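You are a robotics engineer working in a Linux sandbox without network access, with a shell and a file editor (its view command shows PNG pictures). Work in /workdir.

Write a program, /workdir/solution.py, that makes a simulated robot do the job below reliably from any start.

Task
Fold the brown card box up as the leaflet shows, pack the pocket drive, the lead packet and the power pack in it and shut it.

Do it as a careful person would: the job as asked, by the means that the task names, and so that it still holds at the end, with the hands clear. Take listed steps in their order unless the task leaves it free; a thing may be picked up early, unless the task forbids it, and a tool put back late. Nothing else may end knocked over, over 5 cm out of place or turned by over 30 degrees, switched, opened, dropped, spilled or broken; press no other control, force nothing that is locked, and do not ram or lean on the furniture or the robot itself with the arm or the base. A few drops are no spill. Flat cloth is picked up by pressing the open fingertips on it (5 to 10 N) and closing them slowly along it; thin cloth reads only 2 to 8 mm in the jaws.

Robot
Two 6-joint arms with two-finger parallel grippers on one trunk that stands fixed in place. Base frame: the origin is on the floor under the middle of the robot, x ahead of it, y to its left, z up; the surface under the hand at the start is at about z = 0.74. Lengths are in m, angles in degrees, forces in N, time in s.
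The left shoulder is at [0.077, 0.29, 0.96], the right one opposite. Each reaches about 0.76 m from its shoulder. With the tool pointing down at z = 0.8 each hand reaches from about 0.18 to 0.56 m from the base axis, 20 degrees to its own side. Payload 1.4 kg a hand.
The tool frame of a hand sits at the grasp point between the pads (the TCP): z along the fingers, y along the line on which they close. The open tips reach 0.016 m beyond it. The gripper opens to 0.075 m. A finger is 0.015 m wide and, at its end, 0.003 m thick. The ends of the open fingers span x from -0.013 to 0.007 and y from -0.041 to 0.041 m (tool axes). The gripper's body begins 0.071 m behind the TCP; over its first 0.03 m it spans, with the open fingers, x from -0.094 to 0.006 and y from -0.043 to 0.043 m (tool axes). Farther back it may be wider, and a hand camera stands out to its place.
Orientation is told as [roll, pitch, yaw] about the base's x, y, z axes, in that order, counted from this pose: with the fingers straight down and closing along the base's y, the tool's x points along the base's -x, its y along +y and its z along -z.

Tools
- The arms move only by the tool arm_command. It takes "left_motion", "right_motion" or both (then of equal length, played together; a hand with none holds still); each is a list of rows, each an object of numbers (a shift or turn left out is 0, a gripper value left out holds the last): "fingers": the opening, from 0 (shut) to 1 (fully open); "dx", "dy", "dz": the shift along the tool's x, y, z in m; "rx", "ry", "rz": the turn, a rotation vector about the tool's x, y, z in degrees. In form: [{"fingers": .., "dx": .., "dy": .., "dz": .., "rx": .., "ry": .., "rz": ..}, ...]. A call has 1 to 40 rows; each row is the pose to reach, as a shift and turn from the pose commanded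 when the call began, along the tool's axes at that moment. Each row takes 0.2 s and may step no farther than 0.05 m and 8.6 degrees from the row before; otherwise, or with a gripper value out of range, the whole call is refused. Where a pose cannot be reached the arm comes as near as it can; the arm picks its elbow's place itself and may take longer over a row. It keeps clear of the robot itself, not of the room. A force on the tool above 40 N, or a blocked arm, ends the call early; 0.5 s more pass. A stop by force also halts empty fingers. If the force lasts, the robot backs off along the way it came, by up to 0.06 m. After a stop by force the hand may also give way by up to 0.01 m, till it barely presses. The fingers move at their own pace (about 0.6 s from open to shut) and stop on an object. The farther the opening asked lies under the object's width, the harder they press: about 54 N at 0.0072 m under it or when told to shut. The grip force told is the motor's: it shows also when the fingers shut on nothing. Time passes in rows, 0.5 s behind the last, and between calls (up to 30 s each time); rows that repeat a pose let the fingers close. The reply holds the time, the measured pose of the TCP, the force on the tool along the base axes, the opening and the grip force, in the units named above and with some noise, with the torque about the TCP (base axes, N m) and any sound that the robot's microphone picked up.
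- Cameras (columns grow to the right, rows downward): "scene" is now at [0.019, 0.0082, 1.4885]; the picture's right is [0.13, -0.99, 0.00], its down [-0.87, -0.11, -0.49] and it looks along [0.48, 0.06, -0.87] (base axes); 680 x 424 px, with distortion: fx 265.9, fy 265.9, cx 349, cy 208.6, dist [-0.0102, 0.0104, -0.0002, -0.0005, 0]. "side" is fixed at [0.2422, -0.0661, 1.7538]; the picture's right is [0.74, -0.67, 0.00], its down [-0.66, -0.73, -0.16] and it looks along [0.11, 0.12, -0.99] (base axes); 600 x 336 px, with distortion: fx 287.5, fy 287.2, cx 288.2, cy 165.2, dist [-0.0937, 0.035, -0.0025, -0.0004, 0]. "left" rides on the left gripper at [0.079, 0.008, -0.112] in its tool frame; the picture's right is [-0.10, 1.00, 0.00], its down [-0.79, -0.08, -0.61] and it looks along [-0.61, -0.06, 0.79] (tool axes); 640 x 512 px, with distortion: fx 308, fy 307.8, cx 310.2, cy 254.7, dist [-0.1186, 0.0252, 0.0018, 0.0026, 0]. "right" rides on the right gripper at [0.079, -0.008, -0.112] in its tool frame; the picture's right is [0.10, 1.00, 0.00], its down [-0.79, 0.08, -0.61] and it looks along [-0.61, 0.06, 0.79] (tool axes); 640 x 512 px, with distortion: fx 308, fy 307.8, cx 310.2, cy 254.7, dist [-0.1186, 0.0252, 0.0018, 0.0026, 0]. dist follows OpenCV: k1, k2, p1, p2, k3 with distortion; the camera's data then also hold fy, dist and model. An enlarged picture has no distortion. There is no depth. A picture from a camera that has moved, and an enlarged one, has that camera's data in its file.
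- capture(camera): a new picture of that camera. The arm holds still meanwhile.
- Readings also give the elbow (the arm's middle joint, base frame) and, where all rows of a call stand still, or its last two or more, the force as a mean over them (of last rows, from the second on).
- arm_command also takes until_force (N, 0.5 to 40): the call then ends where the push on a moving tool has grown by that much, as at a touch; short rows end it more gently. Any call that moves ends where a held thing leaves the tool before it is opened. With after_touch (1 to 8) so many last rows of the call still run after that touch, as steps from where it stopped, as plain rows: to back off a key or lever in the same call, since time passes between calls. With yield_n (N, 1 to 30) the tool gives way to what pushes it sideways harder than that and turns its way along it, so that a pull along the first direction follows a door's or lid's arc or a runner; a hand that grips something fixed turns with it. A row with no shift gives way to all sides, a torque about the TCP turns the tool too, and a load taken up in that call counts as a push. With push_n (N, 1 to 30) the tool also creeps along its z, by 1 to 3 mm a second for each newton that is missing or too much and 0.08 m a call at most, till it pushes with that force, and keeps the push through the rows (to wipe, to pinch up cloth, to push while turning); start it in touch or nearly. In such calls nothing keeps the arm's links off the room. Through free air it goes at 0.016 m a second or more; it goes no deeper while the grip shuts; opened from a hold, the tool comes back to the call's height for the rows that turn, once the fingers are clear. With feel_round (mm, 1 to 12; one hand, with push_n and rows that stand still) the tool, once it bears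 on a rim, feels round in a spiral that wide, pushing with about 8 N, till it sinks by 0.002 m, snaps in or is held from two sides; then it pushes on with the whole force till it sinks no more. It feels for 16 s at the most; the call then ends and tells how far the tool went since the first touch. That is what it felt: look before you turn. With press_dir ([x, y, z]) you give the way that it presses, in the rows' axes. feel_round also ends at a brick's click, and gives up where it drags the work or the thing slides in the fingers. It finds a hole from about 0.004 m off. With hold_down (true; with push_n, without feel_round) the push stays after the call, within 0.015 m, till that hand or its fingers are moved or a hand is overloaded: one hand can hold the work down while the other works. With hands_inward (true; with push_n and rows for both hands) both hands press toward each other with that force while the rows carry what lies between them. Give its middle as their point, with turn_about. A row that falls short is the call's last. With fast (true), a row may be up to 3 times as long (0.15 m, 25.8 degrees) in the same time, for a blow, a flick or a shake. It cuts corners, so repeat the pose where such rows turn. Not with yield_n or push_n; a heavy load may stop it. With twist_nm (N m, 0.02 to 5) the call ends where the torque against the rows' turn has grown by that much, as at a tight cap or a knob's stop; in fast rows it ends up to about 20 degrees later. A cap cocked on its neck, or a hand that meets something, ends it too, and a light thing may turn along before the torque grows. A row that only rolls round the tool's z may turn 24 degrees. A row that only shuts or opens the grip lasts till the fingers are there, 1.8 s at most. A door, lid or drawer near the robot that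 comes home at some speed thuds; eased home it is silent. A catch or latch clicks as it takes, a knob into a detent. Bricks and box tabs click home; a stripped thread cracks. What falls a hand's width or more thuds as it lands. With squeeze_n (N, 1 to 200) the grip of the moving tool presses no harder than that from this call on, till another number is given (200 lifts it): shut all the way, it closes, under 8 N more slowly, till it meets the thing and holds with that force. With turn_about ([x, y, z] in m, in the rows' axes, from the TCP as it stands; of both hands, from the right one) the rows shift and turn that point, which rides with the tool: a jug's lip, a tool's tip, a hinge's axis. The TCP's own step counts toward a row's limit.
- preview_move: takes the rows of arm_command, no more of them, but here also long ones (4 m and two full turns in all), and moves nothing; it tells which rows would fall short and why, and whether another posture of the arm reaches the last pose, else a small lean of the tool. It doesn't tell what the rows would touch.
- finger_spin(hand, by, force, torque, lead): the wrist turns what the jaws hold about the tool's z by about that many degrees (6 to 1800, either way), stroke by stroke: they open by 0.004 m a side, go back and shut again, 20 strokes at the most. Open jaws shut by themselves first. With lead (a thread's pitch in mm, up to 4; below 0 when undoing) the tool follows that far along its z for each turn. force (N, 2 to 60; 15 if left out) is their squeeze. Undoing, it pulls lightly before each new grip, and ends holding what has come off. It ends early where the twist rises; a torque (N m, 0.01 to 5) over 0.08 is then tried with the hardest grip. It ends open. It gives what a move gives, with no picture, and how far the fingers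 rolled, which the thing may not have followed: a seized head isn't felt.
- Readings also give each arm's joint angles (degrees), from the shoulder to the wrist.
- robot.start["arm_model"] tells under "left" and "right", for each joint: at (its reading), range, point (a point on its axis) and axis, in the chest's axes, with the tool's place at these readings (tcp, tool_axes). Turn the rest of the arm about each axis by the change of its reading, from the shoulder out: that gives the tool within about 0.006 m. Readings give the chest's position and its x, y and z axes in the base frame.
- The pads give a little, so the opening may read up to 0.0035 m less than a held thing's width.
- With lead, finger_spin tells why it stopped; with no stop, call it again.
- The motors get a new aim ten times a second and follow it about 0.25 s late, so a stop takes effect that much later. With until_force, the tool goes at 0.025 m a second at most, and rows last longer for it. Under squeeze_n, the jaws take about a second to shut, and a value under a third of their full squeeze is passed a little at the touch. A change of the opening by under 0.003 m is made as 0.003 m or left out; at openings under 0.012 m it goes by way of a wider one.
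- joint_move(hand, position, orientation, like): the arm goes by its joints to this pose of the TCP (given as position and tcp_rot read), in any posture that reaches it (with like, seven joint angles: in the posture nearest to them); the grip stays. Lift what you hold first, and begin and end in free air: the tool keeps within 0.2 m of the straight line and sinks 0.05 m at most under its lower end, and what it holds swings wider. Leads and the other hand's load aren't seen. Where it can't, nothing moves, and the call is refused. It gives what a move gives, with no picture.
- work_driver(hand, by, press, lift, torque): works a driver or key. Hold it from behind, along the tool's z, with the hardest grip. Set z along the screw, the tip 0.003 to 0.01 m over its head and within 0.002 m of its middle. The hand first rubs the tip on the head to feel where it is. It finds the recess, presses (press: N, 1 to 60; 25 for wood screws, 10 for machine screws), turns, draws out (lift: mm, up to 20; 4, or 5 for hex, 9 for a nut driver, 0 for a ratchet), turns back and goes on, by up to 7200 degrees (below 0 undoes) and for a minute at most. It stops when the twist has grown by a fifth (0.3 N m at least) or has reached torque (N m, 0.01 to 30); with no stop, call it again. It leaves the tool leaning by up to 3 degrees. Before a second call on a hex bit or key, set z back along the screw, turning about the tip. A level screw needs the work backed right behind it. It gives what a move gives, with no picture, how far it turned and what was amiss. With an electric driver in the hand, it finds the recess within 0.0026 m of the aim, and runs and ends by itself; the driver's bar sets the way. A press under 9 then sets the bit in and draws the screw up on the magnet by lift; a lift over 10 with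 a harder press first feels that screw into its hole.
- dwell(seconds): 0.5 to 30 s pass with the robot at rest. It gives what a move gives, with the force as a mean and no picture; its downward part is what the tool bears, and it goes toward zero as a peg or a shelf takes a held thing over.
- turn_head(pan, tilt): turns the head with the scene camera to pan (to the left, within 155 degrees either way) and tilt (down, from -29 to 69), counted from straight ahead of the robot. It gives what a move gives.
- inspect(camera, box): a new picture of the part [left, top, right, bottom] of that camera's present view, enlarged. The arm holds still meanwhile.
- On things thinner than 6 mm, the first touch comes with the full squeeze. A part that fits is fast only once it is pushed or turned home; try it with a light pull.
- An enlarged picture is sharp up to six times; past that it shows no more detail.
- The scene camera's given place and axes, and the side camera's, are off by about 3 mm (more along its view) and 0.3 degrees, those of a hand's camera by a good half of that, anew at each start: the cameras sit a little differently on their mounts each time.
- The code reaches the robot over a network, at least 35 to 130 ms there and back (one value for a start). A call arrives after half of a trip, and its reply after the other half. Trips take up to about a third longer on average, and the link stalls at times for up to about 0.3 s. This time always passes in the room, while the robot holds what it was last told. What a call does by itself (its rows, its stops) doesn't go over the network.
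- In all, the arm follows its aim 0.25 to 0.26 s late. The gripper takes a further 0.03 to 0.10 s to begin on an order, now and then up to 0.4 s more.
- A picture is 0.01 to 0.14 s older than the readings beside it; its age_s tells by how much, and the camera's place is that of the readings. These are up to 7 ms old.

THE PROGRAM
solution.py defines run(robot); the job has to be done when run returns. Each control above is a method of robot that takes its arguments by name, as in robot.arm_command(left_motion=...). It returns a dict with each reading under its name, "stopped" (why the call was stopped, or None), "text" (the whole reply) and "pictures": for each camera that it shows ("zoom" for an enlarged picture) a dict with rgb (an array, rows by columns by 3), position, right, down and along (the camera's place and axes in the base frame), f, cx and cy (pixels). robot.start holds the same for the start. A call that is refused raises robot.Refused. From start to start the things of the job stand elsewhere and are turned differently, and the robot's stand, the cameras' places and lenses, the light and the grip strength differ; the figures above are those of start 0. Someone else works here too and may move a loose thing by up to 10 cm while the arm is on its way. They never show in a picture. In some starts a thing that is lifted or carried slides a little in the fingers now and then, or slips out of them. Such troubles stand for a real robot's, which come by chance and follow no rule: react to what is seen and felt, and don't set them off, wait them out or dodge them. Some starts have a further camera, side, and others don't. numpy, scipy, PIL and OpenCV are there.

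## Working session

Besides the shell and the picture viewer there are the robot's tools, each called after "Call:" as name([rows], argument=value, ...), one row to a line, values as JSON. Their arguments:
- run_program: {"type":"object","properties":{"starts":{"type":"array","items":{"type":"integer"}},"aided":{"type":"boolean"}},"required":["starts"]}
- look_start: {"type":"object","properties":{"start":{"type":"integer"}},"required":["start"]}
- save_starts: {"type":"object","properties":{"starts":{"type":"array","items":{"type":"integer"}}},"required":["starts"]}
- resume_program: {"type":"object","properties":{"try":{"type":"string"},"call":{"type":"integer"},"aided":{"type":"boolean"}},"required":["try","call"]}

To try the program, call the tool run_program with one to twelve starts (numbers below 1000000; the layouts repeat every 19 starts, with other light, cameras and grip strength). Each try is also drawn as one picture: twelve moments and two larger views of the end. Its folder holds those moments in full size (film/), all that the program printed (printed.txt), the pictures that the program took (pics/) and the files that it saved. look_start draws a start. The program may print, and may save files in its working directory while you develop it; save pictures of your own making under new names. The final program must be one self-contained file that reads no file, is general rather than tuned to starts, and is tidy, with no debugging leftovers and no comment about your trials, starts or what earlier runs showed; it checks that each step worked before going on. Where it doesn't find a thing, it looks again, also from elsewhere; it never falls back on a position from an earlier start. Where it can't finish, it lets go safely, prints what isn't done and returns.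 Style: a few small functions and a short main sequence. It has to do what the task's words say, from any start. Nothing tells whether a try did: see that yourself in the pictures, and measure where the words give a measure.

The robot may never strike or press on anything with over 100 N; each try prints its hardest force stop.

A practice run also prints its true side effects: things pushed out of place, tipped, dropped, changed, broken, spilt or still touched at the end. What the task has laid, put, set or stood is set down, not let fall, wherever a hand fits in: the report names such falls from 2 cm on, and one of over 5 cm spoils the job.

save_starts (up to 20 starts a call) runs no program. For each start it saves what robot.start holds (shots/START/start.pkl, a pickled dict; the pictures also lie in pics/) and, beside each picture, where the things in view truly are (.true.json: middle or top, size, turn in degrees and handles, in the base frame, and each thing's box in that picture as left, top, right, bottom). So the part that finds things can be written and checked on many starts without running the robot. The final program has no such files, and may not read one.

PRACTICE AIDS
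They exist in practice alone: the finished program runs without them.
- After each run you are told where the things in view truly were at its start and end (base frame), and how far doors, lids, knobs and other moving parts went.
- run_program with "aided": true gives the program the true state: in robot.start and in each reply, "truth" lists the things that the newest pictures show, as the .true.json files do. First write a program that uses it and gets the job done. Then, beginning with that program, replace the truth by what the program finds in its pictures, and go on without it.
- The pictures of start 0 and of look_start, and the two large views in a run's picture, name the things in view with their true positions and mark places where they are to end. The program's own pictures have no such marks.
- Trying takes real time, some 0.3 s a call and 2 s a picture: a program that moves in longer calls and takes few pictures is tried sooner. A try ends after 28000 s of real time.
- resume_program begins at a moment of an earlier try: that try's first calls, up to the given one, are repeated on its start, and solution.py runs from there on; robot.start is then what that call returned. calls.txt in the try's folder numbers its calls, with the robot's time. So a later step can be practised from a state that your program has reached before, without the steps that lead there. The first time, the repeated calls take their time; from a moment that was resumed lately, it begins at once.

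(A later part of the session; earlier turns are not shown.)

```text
truly, at the start (base frame, m): brown card box middle [0.329, 0.049, 0.741], turned -72.0 degrees; pocket drive middle [0.26, -0.175, 0.748], turned -33.0 degrees; brown card box inside top [0.33, 0.05, 0.743], turned -72.0 degrees; lead packet middle [0.534, -0.116, 0.751], turned -37.0 degrees; power pack middle [0.423, 0.257, 0.753], turned 178.0 degrees; brown card box left side middle [0.292, 0.161, 0.741], turned to 0.0 degrees (shut 90.0, open 0.0); brown card box right front ear middle [0.273, -0.094, 0.741], turned to -0.0 degrees (shut 90.0, open 0.0); brown card box right side middle [0.366, -0.063, 0.741], turned to 0.0 degrees (shut 90.0, open 0.0); brown card box left back ear middle [0.382, 0.191, 0.741], turned to 0.0 degrees (shut 90.0, open 0.0); brown card box left front ear middle [0.199, 0.13, 0.741], turned to -0.0 degrees (shut 90.0, open 0.0); brown card box back wall middle [0.42, 0.079, 0.741], turned to -0.0 degrees (shut 90.0, open 0.0); brown card box front wall middle [0.238, 0.019, 0.741], turned to -0.0 degrees (shut 90.0, open 0.0); brown card box wall top middle [0.214, 0.011, 0.741], turned to -0.0 degrees (shut 90.0, open 0.0); brown card box right back ear middle [0.456, -0.033, 0.741], turned to 0.0 degrees (shut 90.0, open 0.0); brown card box inner wall middle [0.191, 0.004, 0.741], turned to 0.0 degrees (shut 90.0, open 0.0); brown card box left lid wing middle [0.474, 0.211, 0.741], turned to 0.0 degrees (shut 90.0, open 0.0)
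truly, at the end (base frame, m): brown card box middle [0.385, -0.014, 0.741], turned -43.0 degrees; pocket drive middle [0.427, -0.041, 0.751], turned 47.0 degrees; brown card box inside top [0.386, -0.012, 0.743], turned -43.0 degrees; lead packet middle [0.349, 0.032, 0.754], turned 48.0 degrees; power pack middle [0.386, -0.008, 0.756], turned -132.0 degrees; blue usb lead middle [0.355, 0.365, 0.743]; red usb lead middle [0.355, 0.407, 0.743]; blue usb plug middle [0.2, 0.378, 0.744], turned -90.0 degrees; brown card box right front ear middle [0.388, -0.113, 0.763], turned to 89.5 degrees (shut 90.0, open 0.0); brown card box wall top middle [0.337, -0.066, 0.785], turned to 87.5 degrees (shut 90.0, open 0.0); red usb plug middle [0.2, 0.42, 0.744], turned -90.0 degrees; brown card box left back ear middle [0.38, 0.088, 0.763], turned to 89.3 degrees (shut 90.0, open 0.0); brown card box left lid wing middle [0.322, 0.05, 0.768], turned to 98.4 degrees (shut 90.0, open 0.0); brown card box front wall middle [0.335, -0.068, 0.763], turned to 89.3 degrees (shut 90.0, open 0.0); brown card box left side middle [0.314, 0.052, 0.763], turned to 89.3 degrees (shut 90.0, open 0.0); brown card box lid flap middle [0.342, -0.06, 0.767], turned to 86.4 degrees (shut 90.0, open 0.0)
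truly, parts that move: brown card box left side turns from 90 (shut) to 0 (open) degrees: 0 at the start, -7.4 to 92.2 on the way, 89.3 at the end; brown card box right front ear turns from 90 (shut) to 0 (open) degrees: -0 at the start, -11 to 132.9 on the way, 89.5 at the end; brown card box right side turns from 90 (shut) to 0 (open) degrees: 0 at the start, 0 to 139.6 on the way, 89.7 at the end; brown card box left back ear turns from 90 (shut) to 0 (open) degrees: 0 at the start, 0 to 162.8 on the way, 89.3 at the end; brown card box left front ear turns from 90 (shut) to 0 (open) degrees: -0 at the start, -0 to 155.8 on the way, 89.5 at the end; brown card box back wall turns from 90 (shut) to 0 (open) degrees: -0 at the start, -1 to 90.6 on the way, 90.6 at the end; brown card box front wall turns from 90 (shut) to 0 (open) degrees: -0 at the start, -0 to 90.6 on the way, 89.3 at the end; brown card box wall top turns from 90 (shut) to 0 (open) degrees: -0 at the start, -0 to 98 on the way, 87.5 at the end
RESULT True  clicks 1 ["a hand was stopped: row 1 (row 1: the arm can't take that pos", 'a hand was stopped: stopped in row 6 (left hand): the force o']

start 51: the program ran to its end; ended at 929 s after 392 calls; force stops 0; side effects: none; picture: runs/074_start51/film.png
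truly, at the start (base frame, m): brown card box middle [0.417, 0.084, 0.741], turned -81.0 degrees; pocket drive middle [0.426, -0.117, 0.748], turned 98.0 degrees; brown card box inside top [0.419, 0.084, 0.743], turned -81.0 degrees; lead packet middle [0.612, -0.09, 0.751], turned -21.0 degrees; power pack middle [0.603, 0.322, 0.753], turned 16.0 degrees; brown card box right front ear middle [0.338, -0.048, 0.741], turned to -0.0 degrees (shut 90.0, open 0.0); brown card box right side middle [0.435, -0.033, 0.741], turned to 0.0 degrees (shut 90.0, open 0.0); brown card box left front ear middle [0.302, 0.186, 0.741], turned to -0.0 degrees (shut 90.0, open 0.0); brown card box left side middle [0.399, 0.201, 0.741], turned to 0.0 degrees (shut 90.0, open 0.0); brown card box wall top middle [0.298, 0.066, 0.741], turned to -0.0 degrees (shut 90.0, open 0.0); brown card box front wall middle [0.322, 0.069, 0.741], turned to -0.0 degrees (shut 90.0, open 0.0); brown card box inner wall middle [0.273, 0.062, 0.741], turned to 0.0 degrees (shut 90.0, open 0.0); brown card box left back ear middle [0.493, 0.215, 0.741], turned to 0.0 degrees (shut 90.0, open 0.0); brown card box right back ear middle [0.529, -0.018, 0.741], turned to 0.0 degrees (shut 90.0, open 0.0); brown card box back wall middle [0.512, 0.098, 0.741], turned to -0.0 degrees (shut 90.0, open 0.0); blue usb plug middle [0.3, 0.428, 0.744], turned -90.0 degrees
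truly, at the end (base frame, m): brown card box middle [0.389, 0.037, 0.741], turned -42.0 degrees; pocket drive middle [0.431, 0.012, 0.751], turned -132.0 degrees; brown card box inside top [0.39, 0.039, 0.743], turned -42.0 degrees; lead packet middle [0.352, 0.082, 0.754], turned 48.0 degrees; power pack middle [0.389, 0.044, 0.756], turned 48.0 degrees; brown card box left back ear middle [0.382, 0.138, 0.763], turned to 89.3 degrees (shut 90.0, open 0.0); brown card box left lid wing middle [0.323, 0.102, 0.766], turned to 91.4 degrees (shut 90.0, open 0.0); brown card box left side middle [0.317, 0.102, 0.763], turned to 89.3 degrees (shut 90.0, open 0.0); blue usb plug middle [0.3, 0.428, 0.744], turned -90.0 degrees; red usb plug middle [0.3, 0.47, 0.744], turned -90.0 degrees; brown card box back wall middle [0.439, 0.093, 0.763], turned to 87.2 degrees (shut 90.0, open 0.0); brown card box lid middle [0.393, 0.043, 0.783], turned to 94.2 degrees (shut 90.0, open 0.0); blue usb lead middle [0.455, 0.415, 0.743]; brown card box right front ear middle [0.393, -0.062, 0.763], turned to 89.5 degrees (shut 90.0, open 0.0); brown card box left front ear middle [0.289, 0.031, 0.763], turned to 89.5 degrees (shut 90.0, open 0.0); brown card box wall top middle [0.341, -0.016, 0.785], turned to 90.6 degrees (shut 90.0, open 0.0)
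truly, parts that move: brown card box right front ear turns from 90 (shut) to 0 (open) degrees: -0 at the start, -14.4 to 130.9 on the way, 89.5 at the end; brown card box right side turns from 90 (shut) to 0 (open) degrees: 0 at the start, 0 to 141.2 on the way, 89.9 at the end; brown card box left front ear turns from 90 (shut) to 0 (open) degrees: -0 at the start, -0 to 155.1 on the way, 89.5 at the end; brown card box left side turns from 90 (shut) to 0 (open) degrees: 0 at the start, -11.5 to 92.2 on the way, 89.3 at the end; brown card box wall top turns from 90 (shut) to 0 (open) degrees: -0 at the start, -0 to 90.8 on the way, 90.6 at the end; brown card box front wall turns from 90 (shut) to 0 (open) degrees: -0 at the start, -0 to 90.6 on the way, 89.3 at the end; brown card box inner wall turns from 90 (shut) to 0 (open) degrees: 0 at the start, 0 to 111.1 on the way, 88.5 at the end; brown card box left back ear turns from 90 (shut) to 0 (open) degrees: 0 at the start, 0 to 162.6 on the way, 89.3 at the end
RESULT True  clicks 1 ['the pocket drive has moved']

start 52: the program ran to its end; ended at 924 s after 400 calls; force stops 1, the hardest at 40 N; side effects: none; picture: runs/074_start52/film.png
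truly, at the start (base frame, m): brown card box middle [0.368, -0.008, 0.741], turned -77.0 degrees; pocket drive middle [0.405, -0.213, 0.748], turned 89.0 degrees; brown card box inside top [0.37, -0.007, 0.743], turned -77.0 degrees; lead packet middle [0.563, -0.213, 0.751], turned 159.0 degrees; power pack middle [0.357, 0.264, 0.753], turned 2.0 degrees; brown card box right side middle [0.395, -0.123, 0.741], turned to 0.0 degrees (shut 90.0, open 0.0); brown card box right front ear middle [0.3, -0.145, 0.741], turned to -0.0 degrees (shut 90.0, open 0.0); brown card box left front ear middle [0.246, 0.085, 0.741], turned to -0.0 degrees (shut 90.0, open 0.0); brown card box front wall middle [0.275, -0.029, 0.741], turned to -0.0 degrees (shut 90.0, open 0.0); brown card box right back ear middle [0.488, -0.101, 0.741], turned to 0.0 degrees (shut 90.0, open 0.0); brown card box left side middle [0.341, 0.108, 0.741], turned to 0.0 degrees (shut 90.0, open 0.0); brown card box wall top middle [0.251, -0.035, 0.741], turned to -0.0 degrees (shut 90.0, open 0.0); brown card box inner wall middle [0.227, -0.041, 0.741], turned to 0.0 degrees (shut 90.0, open 0.0); brown card box back wall middle [0.461, 0.014, 0.741], turned to -0.0 degrees (shut 90.0, open 0.0); brown card box left back ear middle [0.434, 0.129, 0.741], turned to 0.0 degrees (shut 90.0, open 0.0); brown card box right lid wing middle [0.577, -0.07, 0.741], turned to 0.0 degrees (shut 90.0, open 0.0)
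truly, at the end (base frame, m): brown card box middle [0.384, -0.029, 0.741], turned -42.0 degrees; pocket drive middle [0.436, -0.052, 0.751], turned 45.0 degrees; brown card box inside top [0.386, -0.028, 0.743], turned -42.0 degrees; lead packet middle [0.35, 0.018, 0.754], turned -134.0 degrees; power pack middle [0.385, -0.024, 0.756], turned 50.0 degrees; blue usb plug middle [0.25, 0.328, 0.744], turned -90.0 degrees; red usb plug middle [0.25, 0.37, 0.744], turned -90.0 degrees; blue usb lead middle [0.405, 0.315, 0.743]; red usb lead middle [0.405, 0.357, 0.743]; brown card box wall top middle [0.337, -0.082, 0.785], turned to 89.7 degrees (shut 90.0, open 0.0); brown card box right front ear middle [0.388, -0.128, 0.763], turned to 89.5 degrees (shut 90.0, open 0.0); brown card box front wall middle [0.335, -0.084, 0.763], turned to 89.3 degrees (shut 90.0, open 0.0); brown card box inner wall middle [0.339, -0.079, 0.763], turned to 89.4 degrees (shut 90.0, open 0.0); brown card box lid flap middle [0.342, -0.075, 0.766], turned to 86.2 degrees (shut 90.0, open 0.0); brown card box left back ear middle [0.379, 0.072, 0.763], turned to 89.3 degrees (shut 90.0, open 0.0); usb hub middle [0.323, 0.5, 0.764], turned -90.0 degrees
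truly, parts that move: brown card box right side turns from 90 (shut) to 0 (open) degrees: 0 at the start, 0 to 143.5 on the way, 89.3 at the end; brown card box right front ear turns from 90 (shut) to 0 (open) degrees: -0 at the start, -20.9 to 133.7 on the way, 89.5 at the end; brown card box left front ear turns from 90 (shut) to 0 (open) degrees: -0 at the start, -0 to 155.4 on the way, 89.5 at the end; brown card box front wall turns from 90 (shut) to 0 (open) degrees: -0 at the start, -0 to 90.5 on the way, 89.3 at the end; brown card box right back ear turns from 90 (shut) to 0 (open) degrees: 0 at the start, -20.9 to 152.3 on the way, 90.1 at the end; brown card box left side turns from 90 (shut) to 0 (open) degrees: 0 at the start, -8 to 92.2 on the way, 89.1 at the end; brown card box wall top turns from 90 (shut) to 0 (open) degrees: -0 at the start, -0 to 97.8 on the way, 89.7 at the end; brown card box inner wall turns from 90 (shut) to 0 (open) degrees: 0 at the start, 0 to 109.8 on the way, 89.4 at the end
RESULT True  clicks 1 ['a hand was stopped: stopped in row 6 (left hand): the force o', 'the pocket drive has moved']

start 53: the program ran to its end; ended at 958 s after 389 calls; force stops 0; side effects: none; picture: runs/074_start53/film.png
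truly, at the start (base frame, m): brown card box middle [0.327, 0.092, 0.741], turned -72.0 degrees; pocket drive middle [0.32, -0.132, 0.748], turned 153.0 degrees; brown card box inside top [0.329, 0.092, 0.743], turned -72.0 degrees; lead packet middle [0.472, -0.109, 0.751], turned 47.0 degrees; power pack middle [0.547, 0.295, 0.753], turned -74.0 degrees; brown card box left back ear middle [0.382, 0.233, 0.741], turned to 0.0 degrees (shut 90.0, open 0.0); brown card box left side middle [0.291, 0.204, 0.741], turned to 0.0 degrees (shut 90.0, open 0.0); brown card box back wall middle [0.419, 0.12, 0.741], turned to -0.0 degrees (shut 90.0, open 0.0); brown card box left lid wing middle [0.475, 0.252, 0.741], turned to 0.0 degrees (shut 90.0, open 0.0); brown card box lid middle [0.505, 0.148, 0.741], turned to 0.0 degrees (shut 90.0, open 0.0); brown card box left front ear middle [0.198, 0.174, 0.741], turned to -0.0 degrees (shut 90.0, open 0.0); brown card box front wall middle [0.236, 0.063, 0.741], turned to -0.0 degrees (shut 90.0, open 0.0); brown card box right front ear middle [0.27, -0.051, 0.741], turned to -0.0 degrees (shut 90.0, open 0.0); brown card box wall top middle [0.212, 0.055, 0.741], turned to -0.0 degrees (shut 90.0, open 0.0); brown card box right back ear middle [0.454, 0.008, 0.741], turned to 0.0 degrees (shut 90.0, open 0.0); brown card box right side middle [0.363, -0.021, 0.741], turned to 0.0 degrees (shut 90.0, open 0.0)
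truly, at the end (base frame, m): brown card box middle [0.383, 0.041, 0.741], turned -42.0 degrees; pocket drive middle [0.426, 0.016, 0.751], turned -132.0 degrees; brown card box inside top [0.384, 0.042, 0.743], turned -42.0 degrees; lead packet middle [0.346, 0.085, 0.754], turned 46.0 degrees; power pack middle [0.385, 0.048, 0.756], turned 48.0 degrees; brown card box left back ear middle [0.376, 0.142, 0.763], turned to 89.3 degrees (shut 90.0, open 0.0); brown card box left lid wing middle [0.318, 0.105, 0.767], turned to 93.2 degrees (shut 90.0, open 0.0); brown card box left side middle [0.311, 0.105, 0.763], turned to 89.3 degrees (shut 90.0, open 0.0); blue usb lead middle [0.355, 0.415, 0.743]; blue usb plug middle [0.2, 0.428, 0.744], turned -90.0 degrees; red usb lead middle [0.355, 0.457, 0.743]; brown card box back wall middle [0.433, 0.097, 0.763], turned to 87.1 degrees (shut 90.0, open 0.0); brown card box lid middle [0.387, 0.046, 0.783], turned to 93.7 degrees (shut 90.0, open 0.0); red usb plug middle [0.2, 0.47, 0.744], turned -90.0 degrees; brown card box right front ear middle [0.387, -0.058, 0.763], turned to 89.5 degrees (shut 90.0, open 0.0); brown card box left front ear middle [0.283, 0.035, 0.763], turned to 89.5 degrees (shut 90.0, open 0.0)
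truly, parts that move: brown card box left back ear turns from 90 (shut) to 0 (open) degrees: 0 at the start, 0 to 160.3 on the way, 89.3 at the end; brown card box left side turns from 90 (shut) to 0 (open) degrees: 0 at the start, -6.1 to 92.3 on the way, 89.3 at the end; brown card box back wall turns from 90 (shut) to 0 (open) degrees: -0 at the start, -1 to 90.6 on the way, 87.1 at the end; brown card box left lid wing turns from 90 (shut) to 0 (open) degrees: 0 at the start, 0 to 161.4 on the way, 93.2 at the end; brown card box lid turns from 90 (shut) to 0 (open) degrees: 0 at the start, -0.8 to 93.7 on the way, 93.7 at the end; brown card box left front ear turns from 90 (shut) to 0 (open) degrees: -0 at the start, -0 to 156.7 on the way, 89.5 at the end; brown card box front wall turns from 90 (shut) to 0 (open) degrees: -0 at the start, -0 to 90.6 on the way, 89.3 at the end; brown card box right front ear turns from 90 (shut) to 0 (open) degrees: -0 at the start, -15.8 to 130.4 on the way, 89.5 at the end
RESULT True  clicks 1 ['the lead packet has moved']

start 54: the program ran to its end; ended at 853 s after 370 calls; force stops 0; side effects: none; picture: runs/074_start54/film.png
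truly, at the start (base frame, m): brown card box middle [0.333, 0.051, 0.741], turned -80.0 degrees; pocket drive middle [0.261, -0.16, 0.748], turned -172.0 degrees; brown card box inside top [0.335, 0.051, 0.743], turned -80.0 degrees; lead packet middle [0.566, -0.159, 0.751], turned 1.0 degrees; power pack middle [0.407, 0.297, 0.753], turned 83.0 degrees; brown card box left side middle [0.313, 0.167, 0.741], turned to 0.0 degrees (shut 90.0, open 0.0); brown card box right side middle [0.354, -0.065, 0.741], turned to 0.0 degrees (shut 90.0, open 0.0); brown card box right front ear middle [0.258, -0.082, 0.741], turned to -0.0 degrees (shut 90.0, open 0.0); brown card box left front ear middle [0.216, 0.15, 0.741], turned to -0.0 degrees (shut 90.0, open 0.0); brown card box left back ear middle [0.406, 0.184, 0.741], turned to 0.0 degrees (shut 90.0, open 0.0); brown card box front wall middle [0.239, 0.034, 0.741], turned to -0.0 degrees (shut 90.0, open 0.0); brown card box back wall middle [0.428, 0.068, 0.741], turned to -0.0 degrees (shut 90.0, open 0.0); brown card box wall top middle [0.215, 0.03, 0.741], turned to -0.0 degrees (shut 90.0, open 0.0); brown card box right back ear middle [0.448, -0.048, 0.741], turned to 0.0 degrees (shut 90.0, open 0.0); brown card box inner wall middle [0.191, 0.026, 0.741], turned to 0.0 degrees (shut 90.0, open 0.0); brown card box left lid wing middle [0.5, 0.191, 0.741], turned to 0.0 degrees (shut 90.0, open 0.0)
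truly, at the end (base frame, m): brown card box middle [0.385, -0.014, 0.741], turned -43.0 degrees; pocket drive middle [0.427, -0.041, 0.751], turned -133.0 degrees; brown card box inside top [0.386, -0.012, 0.743], turned -43.0 degrees; lead packet middle [0.349, 0.031, 0.754], turned 46.0 degrees; power pack middle [0.223, 0.253, 0.753], turned 0.0 degrees; brown card box left lid wing middle [0.42, 0.16, 0.827], turned to 92.7 degrees (shut 90.0, open 0.0); blue usb lead middle [0.355, 0.365, 0.743]; brown card box lid flap middle [0.526, 0.14, 0.874], turned to 66.8 degrees (shut 90.0, open 0.0); blue usb plug middle [0.2, 0.378, 0.744], turned -90.0 degrees; red usb lead middle [0.355, 0.407, 0.743]; brown card box right front ear middle [0.388, -0.113, 0.763], turned to 89.5 degrees (shut 90.0, open 0.0); brown card box wall top middle [0.337, -0.066, 0.785], turned to 89.9 degrees (shut 90.0, open 0.0); red usb plug middle [0.2, 0.42, 0.744], turned -90.0 degrees; brown card box left back ear middle [0.379, 0.087, 0.763], turned to 90.5 degrees (shut 90.0, open 0.0); brown card box lid middle [0.493, 0.104, 0.813], turned to -0.1 degrees (shut 90.0, open 0.0); brown card box front wall middle [0.335, -0.069, 0.763], turned to 89.3 degrees (shut 90.0, open 0.0)
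truly, parts that move: brown card box left side turns from 90 (shut) to 0 (open) degrees: 0 at the start, -6.6 to 92.2 on the way, 89.1 at the end; brown card box right side turns from 90 (shut) to 0 (open) degrees: 0 at the start, 0 to 142 on the way, 89.7 at the end; brown card box right front ear turns from 90 (shut) to 0 (open) degrees: -0 at the start, -16.6 to 130.7 on the way, 89.5 at the end; brown card box left front ear turns from 90 (shut) to 0 (open) degrees: -0 at the start, -0 to 156.8 on the way, 89.5 at the end; brown card box left back ear turns from 90 (shut) to 0 (open) degrees: 0 at the start, 0 to 161.4 on the way, 90.5 at the end; brown card box front wall turns from 90 (shut) to 0 (open) degrees: -0 at the start, -0 to 90.3 on the way, 89.3 at the end; brown card box back wall turns from 90 (shut) to 0 (open) degrees: -0 at the start, -1 to 90.6 on the way, 39.8 at the end; brown card box wall top turns from 90 (shut) to 0 (open) degrees: -0 at the start, -0 to 98 on the way, 89.9 at the end
RESULT False ['pack the power pack'] clicks 1 ['the power pack has moved', 'no hand has a clear way to the power pack', 'no hand has a clear way to the power pack', 'no hand has a clear way to the power pack', 'no hand has a clear way to the power pack', 'the power pack is not in the box']

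start 55: the program ran to its end; ended at 929 s after 385 calls; force stops 1, the hardest at 40 N; side effects: none; picture: runs/074_start55/film.png
truly, at the start (base frame, m): brown card box middle [0.342, 0.002, 0.741], turned -83.0 degrees; pocket drive middle [0.234, -0.234, 0.748], turned 67.0 degrees; brown card box inside top [0.343, 0.003, 0.743], turned -83.0 degrees; lead packet middle [0.496, -0.188, 0.751], turned -28.0 degrees; power pack middle [0.485, 0.23, 0.753], turned 140.0 degrees; brown card box left side middle [0.328, 0.12, 0.741], turned to 0.0 degrees (shut 90.0, open 0.0); brown card box left front ear middle [0.231, 0.108, 0.741], turned to -0.0 degrees (shut 90.0, open 0.0); brown card box left back ear middle [0.422, 0.131, 0.741], turned to 0.0 degrees (shut 90.0, open 0.0); brown card box front wall middle [0.247, -0.009, 0.741], turned to -0.0 degrees (shut 90.0, open 0.0); brown card box back wall middle [0.437, 0.014, 0.741], turned to -0.0 degrees (shut 90.0, open 0.0); brown card box wall top middle [0.222, -0.012, 0.741], turned to -0.0 degrees (shut 90.0, open 0.0); brown card box right front ear middle [0.258, -0.126, 0.741], turned to -0.0 degrees (shut 90.0, open 0.0); brown card box inner wall middle [0.198, -0.015, 0.741], turned to 0.0 degrees (shut 90.0, open 0.0); brown card box right side middle [0.356, -0.115, 0.741], turned to 0.0 degrees (shut 90.0, open 0.0); brown card box left lid wing middle [0.517, 0.132, 0.741], turned to 0.0 degrees (shut 90.0, open 0.0); brown card box lid middle [0.527, 0.024, 0.741], turned to 0.0 degrees (shut 90.0, open 0.0)
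truly, at the end (base frame, m): brown card box middle [0.384, -0.031, 0.741], turned -42.0 degrees; pocket drive middle [0.429, -0.056, 0.751], turned 47.0 degrees; brown card box inside top [0.385, -0.03, 0.743], turned -42.0 degrees; lead packet middle [0.348, 0.011, 0.754], turned 46.0 degrees; power pack middle [0.383, -0.024, 0.756], turned -132.0 degrees; blue usb lead middle [0.355, 0.315, 0.743]; red usb lead middle [0.355, 0.357, 0.743]; blue usb plug middle [0.2, 0.328, 0.744], turned -90.0 degrees; red usb plug middle [0.2, 0.37, 0.744], turned -90.0 degrees; brown card box wall top middle [0.337, -0.084, 0.785], turned to 88.4 degrees (shut 90.0, open 0.0); brown card box right front ear middle [0.389, -0.13, 0.763], turned to 89.5 degrees (shut 90.0, open 0.0); brown card box front wall middle [0.335, -0.087, 0.763], turned to 89.3 degrees (shut 90.0, open 0.0); brown card box lid flap middle [0.343, -0.078, 0.767], turned to 86.4 degrees (shut 90.0, open 0.0); brown card box inner wall middle [0.34, -0.081, 0.764], turned to 90.7 degrees (shut 90.0, open 0.0); brown card box left back ear middle [0.377, 0.07, 0.763], turned to 89.3 degrees (shut 90.0, open 0.0); usb hub middle [0.273, 0.5, 0.764], turned -90.0 degrees
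truly, parts that move: brown card box left side turns from 90 (shut) to 0 (open) degrees: 0 at the start, -8.6 to 92.2 on the way, 89.1 at the end; brown card box left front ear turns from 90 (shut) to 0 (open) degrees: -0 at the start, -0 to 155.4 on the way, 89.5 at the end; brown card box left back ear turns from 90 (shut) to 0 (open) degrees: 0 at the start, 0 to 160.2 on the way, 89.3 at the end; brown card box front wall turns from 90 (shut) to 0 (open) degrees: -0 at the start, -0 to 90.6 on the way, 89.3 at the end; brown card box back wall turns from 90 (shut) to 0 (open) degrees: -0 at the start, -0.8 to 90.6 on the way, 90.6 at the end; brown card box wall top turns from 90 (shut) to 0 (open) degrees: -0 at the start, -0 to 88.4 on the way, 88.4 at the end; brown card box right front ear turns from 90 (shut) to 0 (open) degrees: -0 at the start, -22.4 to 131.9 on the way, 89.5 at the end; brown card box inner wall turns from 90 (shut) to 0 (open) degrees: 0 at the start, 0 to 110.3 on the way, 90.7 at the end
RESULT True  clicks 1 ['a hand was stopped: stopped in row 7 (left hand): the force o']

start 56: the program ran to its end; ended at 895 s after 328 calls; force stops 2, the hardest at 44 N; side effects: none; picture: runs/074_start56/film.png
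truly, at the start (base frame, m): brown card box middle [0.33, -0.056, 0.741], turned -106.0 degrees; pocket drive middle [0.289, -0.265, 0.748], turned 51.0 degrees; brown card box inside top [0.332, -0.056, 0.743], turned -106.0 degrees; lead packet middle [0.494, -0.293, 0.751], turned -8.0 degrees; power pack middle [0.521, 0.178, 0.753], turned 22.0 degrees; brown card box left front ear middle [0.269, 0.085, 0.741], turned to -0.0 degrees (shut 90.0, open 0.0); brown card box front wall middle [0.238, -0.029, 0.741], turned to -0.0 degrees (shut 90.0, open 0.0); brown card box wall top middle [0.214, -0.022, 0.741], turned to -0.0 degrees (shut 90.0, open 0.0); brown card box inner wall middle [0.191, -0.015, 0.741], turned to 0.0 degrees (shut 90.0, open 0.0); brown card box left side middle [0.363, 0.058, 0.741], turned to 0.0 degrees (shut 90.0, open 0.0); brown card box right back ear middle [0.389, -0.195, 0.741], turned to 0.0 degrees (shut 90.0, open 0.0); brown card box right side middle [0.297, -0.169, 0.741], turned to 0.0 degrees (shut 90.0, open 0.0); brown card box right lid wing middle [0.482, -0.212, 0.741], turned to 0.0 degrees (shut 90.0, open 0.0); brown card box left back ear middle [0.454, 0.031, 0.741], turned to 0.0 degrees (shut 90.0, open 0.0); brown card box right front ear middle [0.203, -0.142, 0.741], turned to -0.0 degrees (shut 90.0, open 0.0); brown card box back wall middle [0.422, -0.082, 0.741], turned to -0.0 degrees (shut 90.0, open 0.0)
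truly, at the end (base frame, m): brown card box middle [0.257, -0.077, 0.741], turned -57.0 degrees; pocket drive middle [0.448, -0.295, 0.748], turned -1.0 degrees; brown card box inside top [0.259, -0.076, 0.743], turned -57.0 degrees; lead packet middle [0.565, -0.295, 0.751], turned 0.0 degrees; power pack middle [0.299, 0.198, 0.753], turned 0.0 degrees; brown card box right side middle [0.309, -0.158, 0.763], turned to 89.6 degrees (shut 90.0, open 0.0); brown card box right front ear middle [0.235, -0.173, 0.763], turned to 89.5 degrees (shut 90.0, open 0.0); blue usb lead middle [0.355, 0.265, 0.743]; red usb lead middle [0.355, 0.307, 0.743]; blue usb plug middle [0.2, 0.278, 0.744], turned -90.0 degrees; red usb plug middle [0.2, 0.32, 0.744], turned -90.0 degrees; brown card box wall top middle [0.197, -0.115, 0.785], turned to 89.3 degrees (shut 90.0, open 0.0); usb hub middle [0.273, 0.45, 0.764], turned -90.0 degrees; drive bank middle [0.412, 0.45, 0.785], turned -90.0 degrees; brown card box left lid wing middle [0.364, 0.101, 0.774], turned to 91.0 degrees (shut 90.0, open 0.0); brown card box right back ear middle [0.358, -0.098, 0.763], turned to 84.8 degrees (shut 90.0, open 0.0)
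truly, parts that move: brown card box left front ear turns from 90 (shut) to 0 (open) degrees: -0 at the start, -0 to 159.1 on the way, 89.5 at the end; brown card box front wall turns from 90 (shut) to 0 (open) degrees: -0 at the start, -0.3 to 90.6 on the way, 89.3 at the end; brown card box wall top turns from 90 (shut) to 0 (open) degrees: -0 at the start, -5.6 to 89.6 on the way, 89.3 at the end; brown card box inner wall turns from 90 (shut) to 0 (open) degrees: 0 at the start, -0.3 to 110.4 on the way, 89.8 at the end; brown card box left side turns from 90 (shut) to 0 (open) degrees: 0 at the start, -9.8 to 92.2 on the way, 89 at the end; brown card box right back ear turns from 90 (shut) to 0 (open) degrees: 0 at the start, -24.9 to 151.5 on the way, 84.8 at the end; brown card box right side turns from 90 (shut) to 0 (open) degrees: 0 at the start, 0 to 145 on the way, 89.6 at the end; brown card box right lid wing turns from 90 (shut) to 0 (open) degrees: 0 at the start, 0 to 172 on the way, 172 at the end
RESULT False ['fold the right wing'] clicks 1 ['a hand was stopped: stopped in row 21 (left hand): the force', 'a hand was stopped: stopped in row 9 (left hand): the force o', 'the right wing does not stay folded']

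start 58: the program ran to its end; ended at 883 s after 380 calls; force stops 0; side effects: none; picture: runs/074_start58/film.png
truly, at the start (base frame, m): brown card box middle [0.32, 0.042, 0.741], turned -101.0 degrees; pocket drive middle [0.287, -0.222, 0.748], turned -3.0 degrees; brown card box inside top [0.322, 0.042, 0.743], turned -101.0 degrees; lead packet middle [0.518, -0.22, 0.751], turned -65.0 degrees; power pack middle [0.487, 0.214, 0.753], turned -108.0 degrees; brown card box left side middle [0.342, 0.158, 0.741], turned to 0.0 degrees (shut 90.0, open 0.0); brown card box right side middle [0.299, -0.074, 0.741], turned to 0.0 degrees (shut 90.0, open 0.0); brown card box left back ear middle [0.436, 0.14, 0.741], turned to 0.0 degrees (shut 90.0, open 0.0); brown card box right back ear middle [0.392, -0.091, 0.741], turned to 0.0 degrees (shut 90.0, open 0.0); brown card box left front ear middle [0.246, 0.176, 0.741], turned to -0.0 degrees (shut 90.0, open 0.0); brown card box right front ear middle [0.203, -0.056, 0.741], turned to -0.0 degrees (shut 90.0, open 0.0); brown card box back wall middle [0.415, 0.024, 0.741], turned to -0.0 degrees (shut 90.0, open 0.0); blue usb lead middle [0.355, 0.315, 0.743]; brown card box left lid wing middle [0.526, 0.114, 0.741], turned to 0.0 degrees (shut 90.0, open 0.0); brown card box front wall middle [0.226, 0.06, 0.741], turned to -0.0 degrees (shut 90.0, open 0.0); brown card box right lid wing middle [0.486, -0.099, 0.741], turned to 0.0 degrees (shut 90.0, open 0.0)
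truly, at the end (base frame, m): brown card box middle [0.379, -0.029, 0.741], turned -42.0 degrees; pocket drive middle [0.424, -0.054, 0.751], turned 49.0 degrees; brown card box inside top [0.381, -0.028, 0.743], turned -42.0 degrees; lead packet middle [0.344, 0.016, 0.754], turned 48.0 degrees; power pack middle [0.379, -0.023, 0.756], turned -132.0 degrees; blue usb lead middle [0.355, 0.315, 0.743]; red usb lead middle [0.355, 0.357, 0.743]; blue usb plug middle [0.2, 0.328, 0.744], turned -90.0 degrees; red usb plug middle [0.2, 0.37, 0.744], turned -90.0 degrees; brown card box wall top middle [0.332, -0.082, 0.785], turned to 90.3 degrees (shut 90.0, open 0.0); brown card box right front ear middle [0.383, -0.129, 0.763], turned to 89.5 degrees (shut 90.0, open 0.0); brown card box front wall middle [0.33, -0.085, 0.763], turned to 89.3 degrees (shut 90.0, open 0.0); brown card box inner wall middle [0.334, -0.079, 0.763], turned to 88.8 degrees (shut 90.0, open 0.0); brown card box lid flap middle [0.337, -0.076, 0.765], turned to 85.9 degrees (shut 90.0, open 0.0); brown card box left back ear middle [0.373, 0.072, 0.763], turned to 89.3 degrees (shut 90.0, open 0.0); usb hub middle [0.273, 0.5, 0.764], turned -90.0 degrees
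truly, parts that move: brown card box left side turns from 90 (shut) to 0 (open) degrees: 0 at the start, -12.2 to 92.2 on the way, 89.2 at the end; brown card box right side turns from 90 (shut) to 0 (open) degrees: 0 at the start, 0 to 144.1 on the way, 89.6 at the end; brown card box left back ear turns from 90 (shut) to 0 (open) degrees: 0 at the start, 0 to 160.8 on the way, 89.3 at the end; brown card box right back ear turns from 90 (shut) to 0 (open) degrees: 0 at the start, -22.3 to 150.2 on the way, 90.1 at the end; brown card box left front ear turns from 90 (shut) to 0 (open) degrees: -0 at the start, -0 to 157.9 on the way, 89.5 at the end; brown card box right front ear turns from 90 (shut) to 0 (open) degrees: -0 at the start, -22.4 to 137.4 on the way, 89.5 at the end; brown card box back wall turns from 90 (shut) to 0 (open) degrees: -0 at the start, -1 to 90.6 on the way, 90.6 at the end; brown card box left lid wing turns from 90 (shut) to 0 (open) degrees: 0 at the start, 0 to 160.4 on the way, 92.5 at the end
RESULT True  clicks 1 []
```

```bash
cd /workdir; short(){ sed 's/ fw=90 iw=92//; s/ lbe=[0-9]* lfe=90 ls=90//; s/ rbe=[0-9]* rfe=90 rs=90//; s/ wt=87//; s/(the readings are from after the stop); the commanded pose is now the measured one//' | cut -c1-170; }; for s in 47 56; do echo "== $s"; sed -n '/STEP left wing/,$p' runs/074_start$s/log.txt | short; done; for s in 50 52 55; do echo "== $s"; grep -B4 -A2 "^stop.*\(force\|can't\)" runs/074_start$s/log.txt | short; done
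```

```text
== 47
228 STEP left wing fold_on_lid 0 t=571
  plan l lw 88 up -21,74 cam -97,-8 tip 190,107,4 | up -16,6 cam -47,87 tip 185,0,3
237 SEEN 0.87 bw=18 flap=6 lw=95 rw=3 at [ 287.  -104.4] 22.0
237 STEP right wing fold_on_lid 0 t=605
bring 7 [255.  -97.8] 20.0
  plan r rs 0 up 0,0 cam -100,2 tip 14,-88,21 | False
242 SEEN 0.88 bw=19 flap=5 lw=95 rw=4 at [256.8 -98.6] 19.7
  plan r rw 70 up -26,-72 cam -96,11 tip 220,-107,4 | up 0,0 cam -76,-65 tip 185,0,2
252 SEEN 0.62 bw=17 flap=4 lw=91 lid=7 rw=45 at [255.5 -97.5] 19.4
252 STEP right wing fold_on_lid 1 t=652
  plan r rw 69 up -40,-67 cam -90,16 tip 190,-107,4 | up 0,0 cam -76,-65 tip 185,0,2
262 SEEN 0.62 bw=9 flap=4 lw=91 lid=17 rw=46 at [256.  -97.5] 19.6
262 STEP right wing fold_on_lid 2 t=682
  plan r rw 71 up -40,-67 cam -90,16 tip 190,-107,4 | up 0,0 cam -76,-65 tip 185,0,2
272 SEEN 0.62 bw=6 flap=4 lw=92 lid=20 at [255.6 -97.3] 19.6
272 STEP back wall crease_back 1 t=713
  plan r rs 50 up 3,0 cam -100,0 tip -10,-97,35 | up 6,66 cam -20,75 tip 93,0,5
282 SEEN 0.78 bw=21 flap=5 lw=95 lid=3 rw=-10 at [260.6 -95.5] 19.7 TRUE rw=103
282 STEP right wing fold_on_lid 3 t=745
bring 13 [255.  -67.8] 20.0
  plan r rs 0 up 0,0 cam -100,-1 tip 34,-69,21 | False
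287 SEEN 0.79 bw=22 flap=6 lw=96 rw=-17 at [256.7 -69.9] 19.6 TRUE lw=93
  plan r rw 131 up -15,-86 cam -89,-9 tip 190,-107,5 | up 0,0 cam -94,-35 tip 185,0,2
297 SEEN 0.61 bw=18 flap=7 lw=100 lid=7 rw=16 at [257.  -70.1] 20.0 TRUE lw=93
Setback: the right wing does not stay folded
== 56
230 STEP left wing fold_on_lid 0 t=598
  plan l lw 88 up -20,74 cam -97,-7 tip 190,107,4 | up -16,6 cam -46,88 tip 185,0,3
stop stopped in row 21 (left hand): the force on the tool passed its limit at 40 N  [] [] [[-0.3, -0.8, 1.2], [-0.4, 0.0, 0.6]]
Setback: a hand was stopped: stopped in row 21 (left hand): the force on the tool passed its limit at 40 N 
237 SEEN 0.88 bw=20 at [287.1 -83.7] 21.6
237 STEP left wing fold_on_lid 1 t=621
  plan l lw 88 up -20,74 cam -97,-7 tip 220,107,4 | up -16,6 cam -46,88 tip 185,0,3
247 SEEN 0.88 bw=17 flap=5 lw=94 rw=3 at [286.7 -85.4] 22.1
247 STEP right wing fold_on_lid 0 t=659
bring 7 [255.  -81.9] 20.0
  plan r rs 0 up 0,0 cam -100,2 tip 13,-90,21 | False
252 SEEN 0.85 bw=18 flap=5 lw=94 rw=3 at [254.7 -84. ] 20.2 TRUE lw=91
  plan r rw 71 up -12,-77 cam -99,6 tip 190,-107,4 | up 0,0 cam -77,-64 tip 185,0,2
262 SEEN 0.62 bw=10 flap=5 lw=93 lid=15 rw=45 at [252.7 -82.7] 19.9
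262 STEP right wing fold_on_lid 1 t=707
  plan r rw 70 up -37,-55 cam -92,11 tip 190,-107,3 | up 0,0 cam -94,-34 tip 185,0,2
272 SEEN 0.60 bw=6 flap=6 lw=92 lid=20 at [253.6 -82.8] 20.0
272 STEP back wall crease_back 1 t=738
  plan r rs 52 up 3,0 cam -100,0 tip -10,-97,35 | up 7,66 cam -20,75 tip 93,0,5
stop stopped in row 9 (left hand): the force on the tool passed its limit at 44 N  [] [] [[1.3, 0.6, 6.0], [3.9, 3.5, -6.2]]
Setback: a hand was stopped: stopped in row 9 (left hand): the force on the tool passed its limit at 44 N 
280 SEEN 0.77 lw=94 lid=13 at [264.5 -82.2] 20.8
280 STEP back wall crease_back 2 t=763
  plan r rs 63 up 3,0 cam -100,0 tip -11,-97,34 | up 8,65 cam -19,75 tip 93,0,5
291 SEEN 0.79 bw=26 lw=93 lid=3 rw=-8 at [267.5 -82.1] 21.5
291 STEP right wing fold_on_lid 2 t=798
bring 15 [255.  -81.9] 33.0
  plan r rs 0 up 0,0 cam -98,-20 tip 36,-84,21 | False
296 SEEN 0.76 bw=26 flap=3 lw=95 rw=-17 at [257.5 -81.1] 32.4 TRUE lw=91
  plan r rw 130 up -34,-80 cam -89,11 tip 190,-107,5 | up 0,0 cam -89,-46 tip 185,0,2
poor 0.58
310 SEEN 0.58 bw=19 lw=91 lid=4 rw=46 at [257.5 -81.4] 33.0
310 STEP right wing fold_on_lid 3 t=850
  plan r rw 70 up -29,-72 cam -93,4 tip 190,-107,4 | up 0,0 cam -89,-45 tip 185,0,2
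poor 0.57
325 SEEN 0.59 bw=12 lw=92 lid=13 rw=48 at [257.1 -81.3] 33.2
Setback: the right wing does not stay folded
== 50
rolled 17.1 0
rolled 14.8 0
rolled 8.4 0
    199 heard: click, click
stop right row 1 (row 1: the arm can't take that pose from this posture; short by 0.0 m and 4.0 degrees) [array([333.5, -68.6, 763.2])] [array([-79.4,  60.1,   9. ])] [[-
Setback: a hand was stopped: row 1 (row 1: the arm can't take that pose from this posture; short by 0.0 m and 4.0 degrees)
210 SEEN 0.87 at [347.4   5.5] 52.3
--
  plan r rs 38 up -14,0 cam -99,0 tip -9,-97,34 | up 28,26 cam -89,-28 tip 93,0,4
225 SEEN 0.86 bw=21 at [282.9 -40.9] 21.0
225 STEP left wing fold_on_lid 0 t=544
  plan l lw 80 up -34,76 cam -92,-16 tip 190,107,4 | up -16,6 cam -47,87 tip 185,0,3
stop stopped in row 6 (left hand): the force on the tool passed its limit at 42 N  [] [] [[-2.7, 6.3, 6.3], [-1.0, -2.6, 6.2]]
Setback: a hand was stopped: stopped in row 6 (left hand): the force on the tool passed its limit at 42 N 
234 SEEN 0.81 bw=17 lw=29 at [278.1 -54.9] 16.7 TRUE lw=33
== 52
  plan r rs 37 up -14,0 cam -99,0 tip -9,-97,34 | up 28,26 cam -89,-28 tip 93,0,4
220 SEEN 0.82 bw=18 at [290.8 -57.8] 20.9
220 STEP left wing fold_on_lid 0 t=549
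  plan l lw 78 up -34,76 cam -92,-16 tip 220,107,4 | up -16,6 cam -48,87 tip 185,0,3
stop stopped in row 6 (left hand): the force on the tool passed its limit at 40 N  [] [] [[-1.3, 5.4, 5.7], [-0.9, -1.9, 5.3]]
Setback: a hand was stopped: stopped in row 6 (left hand): the force on the tool passed its limit at 40 N 
229 SEEN 0.81 bw=14 lw=28 at [283.4 -62.9] 15.2 TRUE lw=32
== 55
  plan r rs 38 up -14,0 cam -99,0 tip -9,-97,34 | up 28,26 cam -89,-28 tip 93,0,4
225 SEEN 0.78 bw=17 at [285.1 -59.7] 21.2
225 STEP left wing fold_on_lid 0 t=585
  plan l lw 78 up -34,76 cam -92,-15 tip 220,107,4 | up -16,6 cam -47,87 tip 185,0,3
stop stopped in row 7 (left hand): the force on the tool passed its limit at 40 N  [] [] [[-3.4, 7.1, 6.1], [-0.8, -1.5, 6.3]]
Setback: a hand was stopped: stopped in row 7 (left hand): the force on the tool passed its limit at 40 N 
234 SEEN 0.75 bw=15 lw=29 at [277.6 -64.2] 15.6 TRUE lw=32
```

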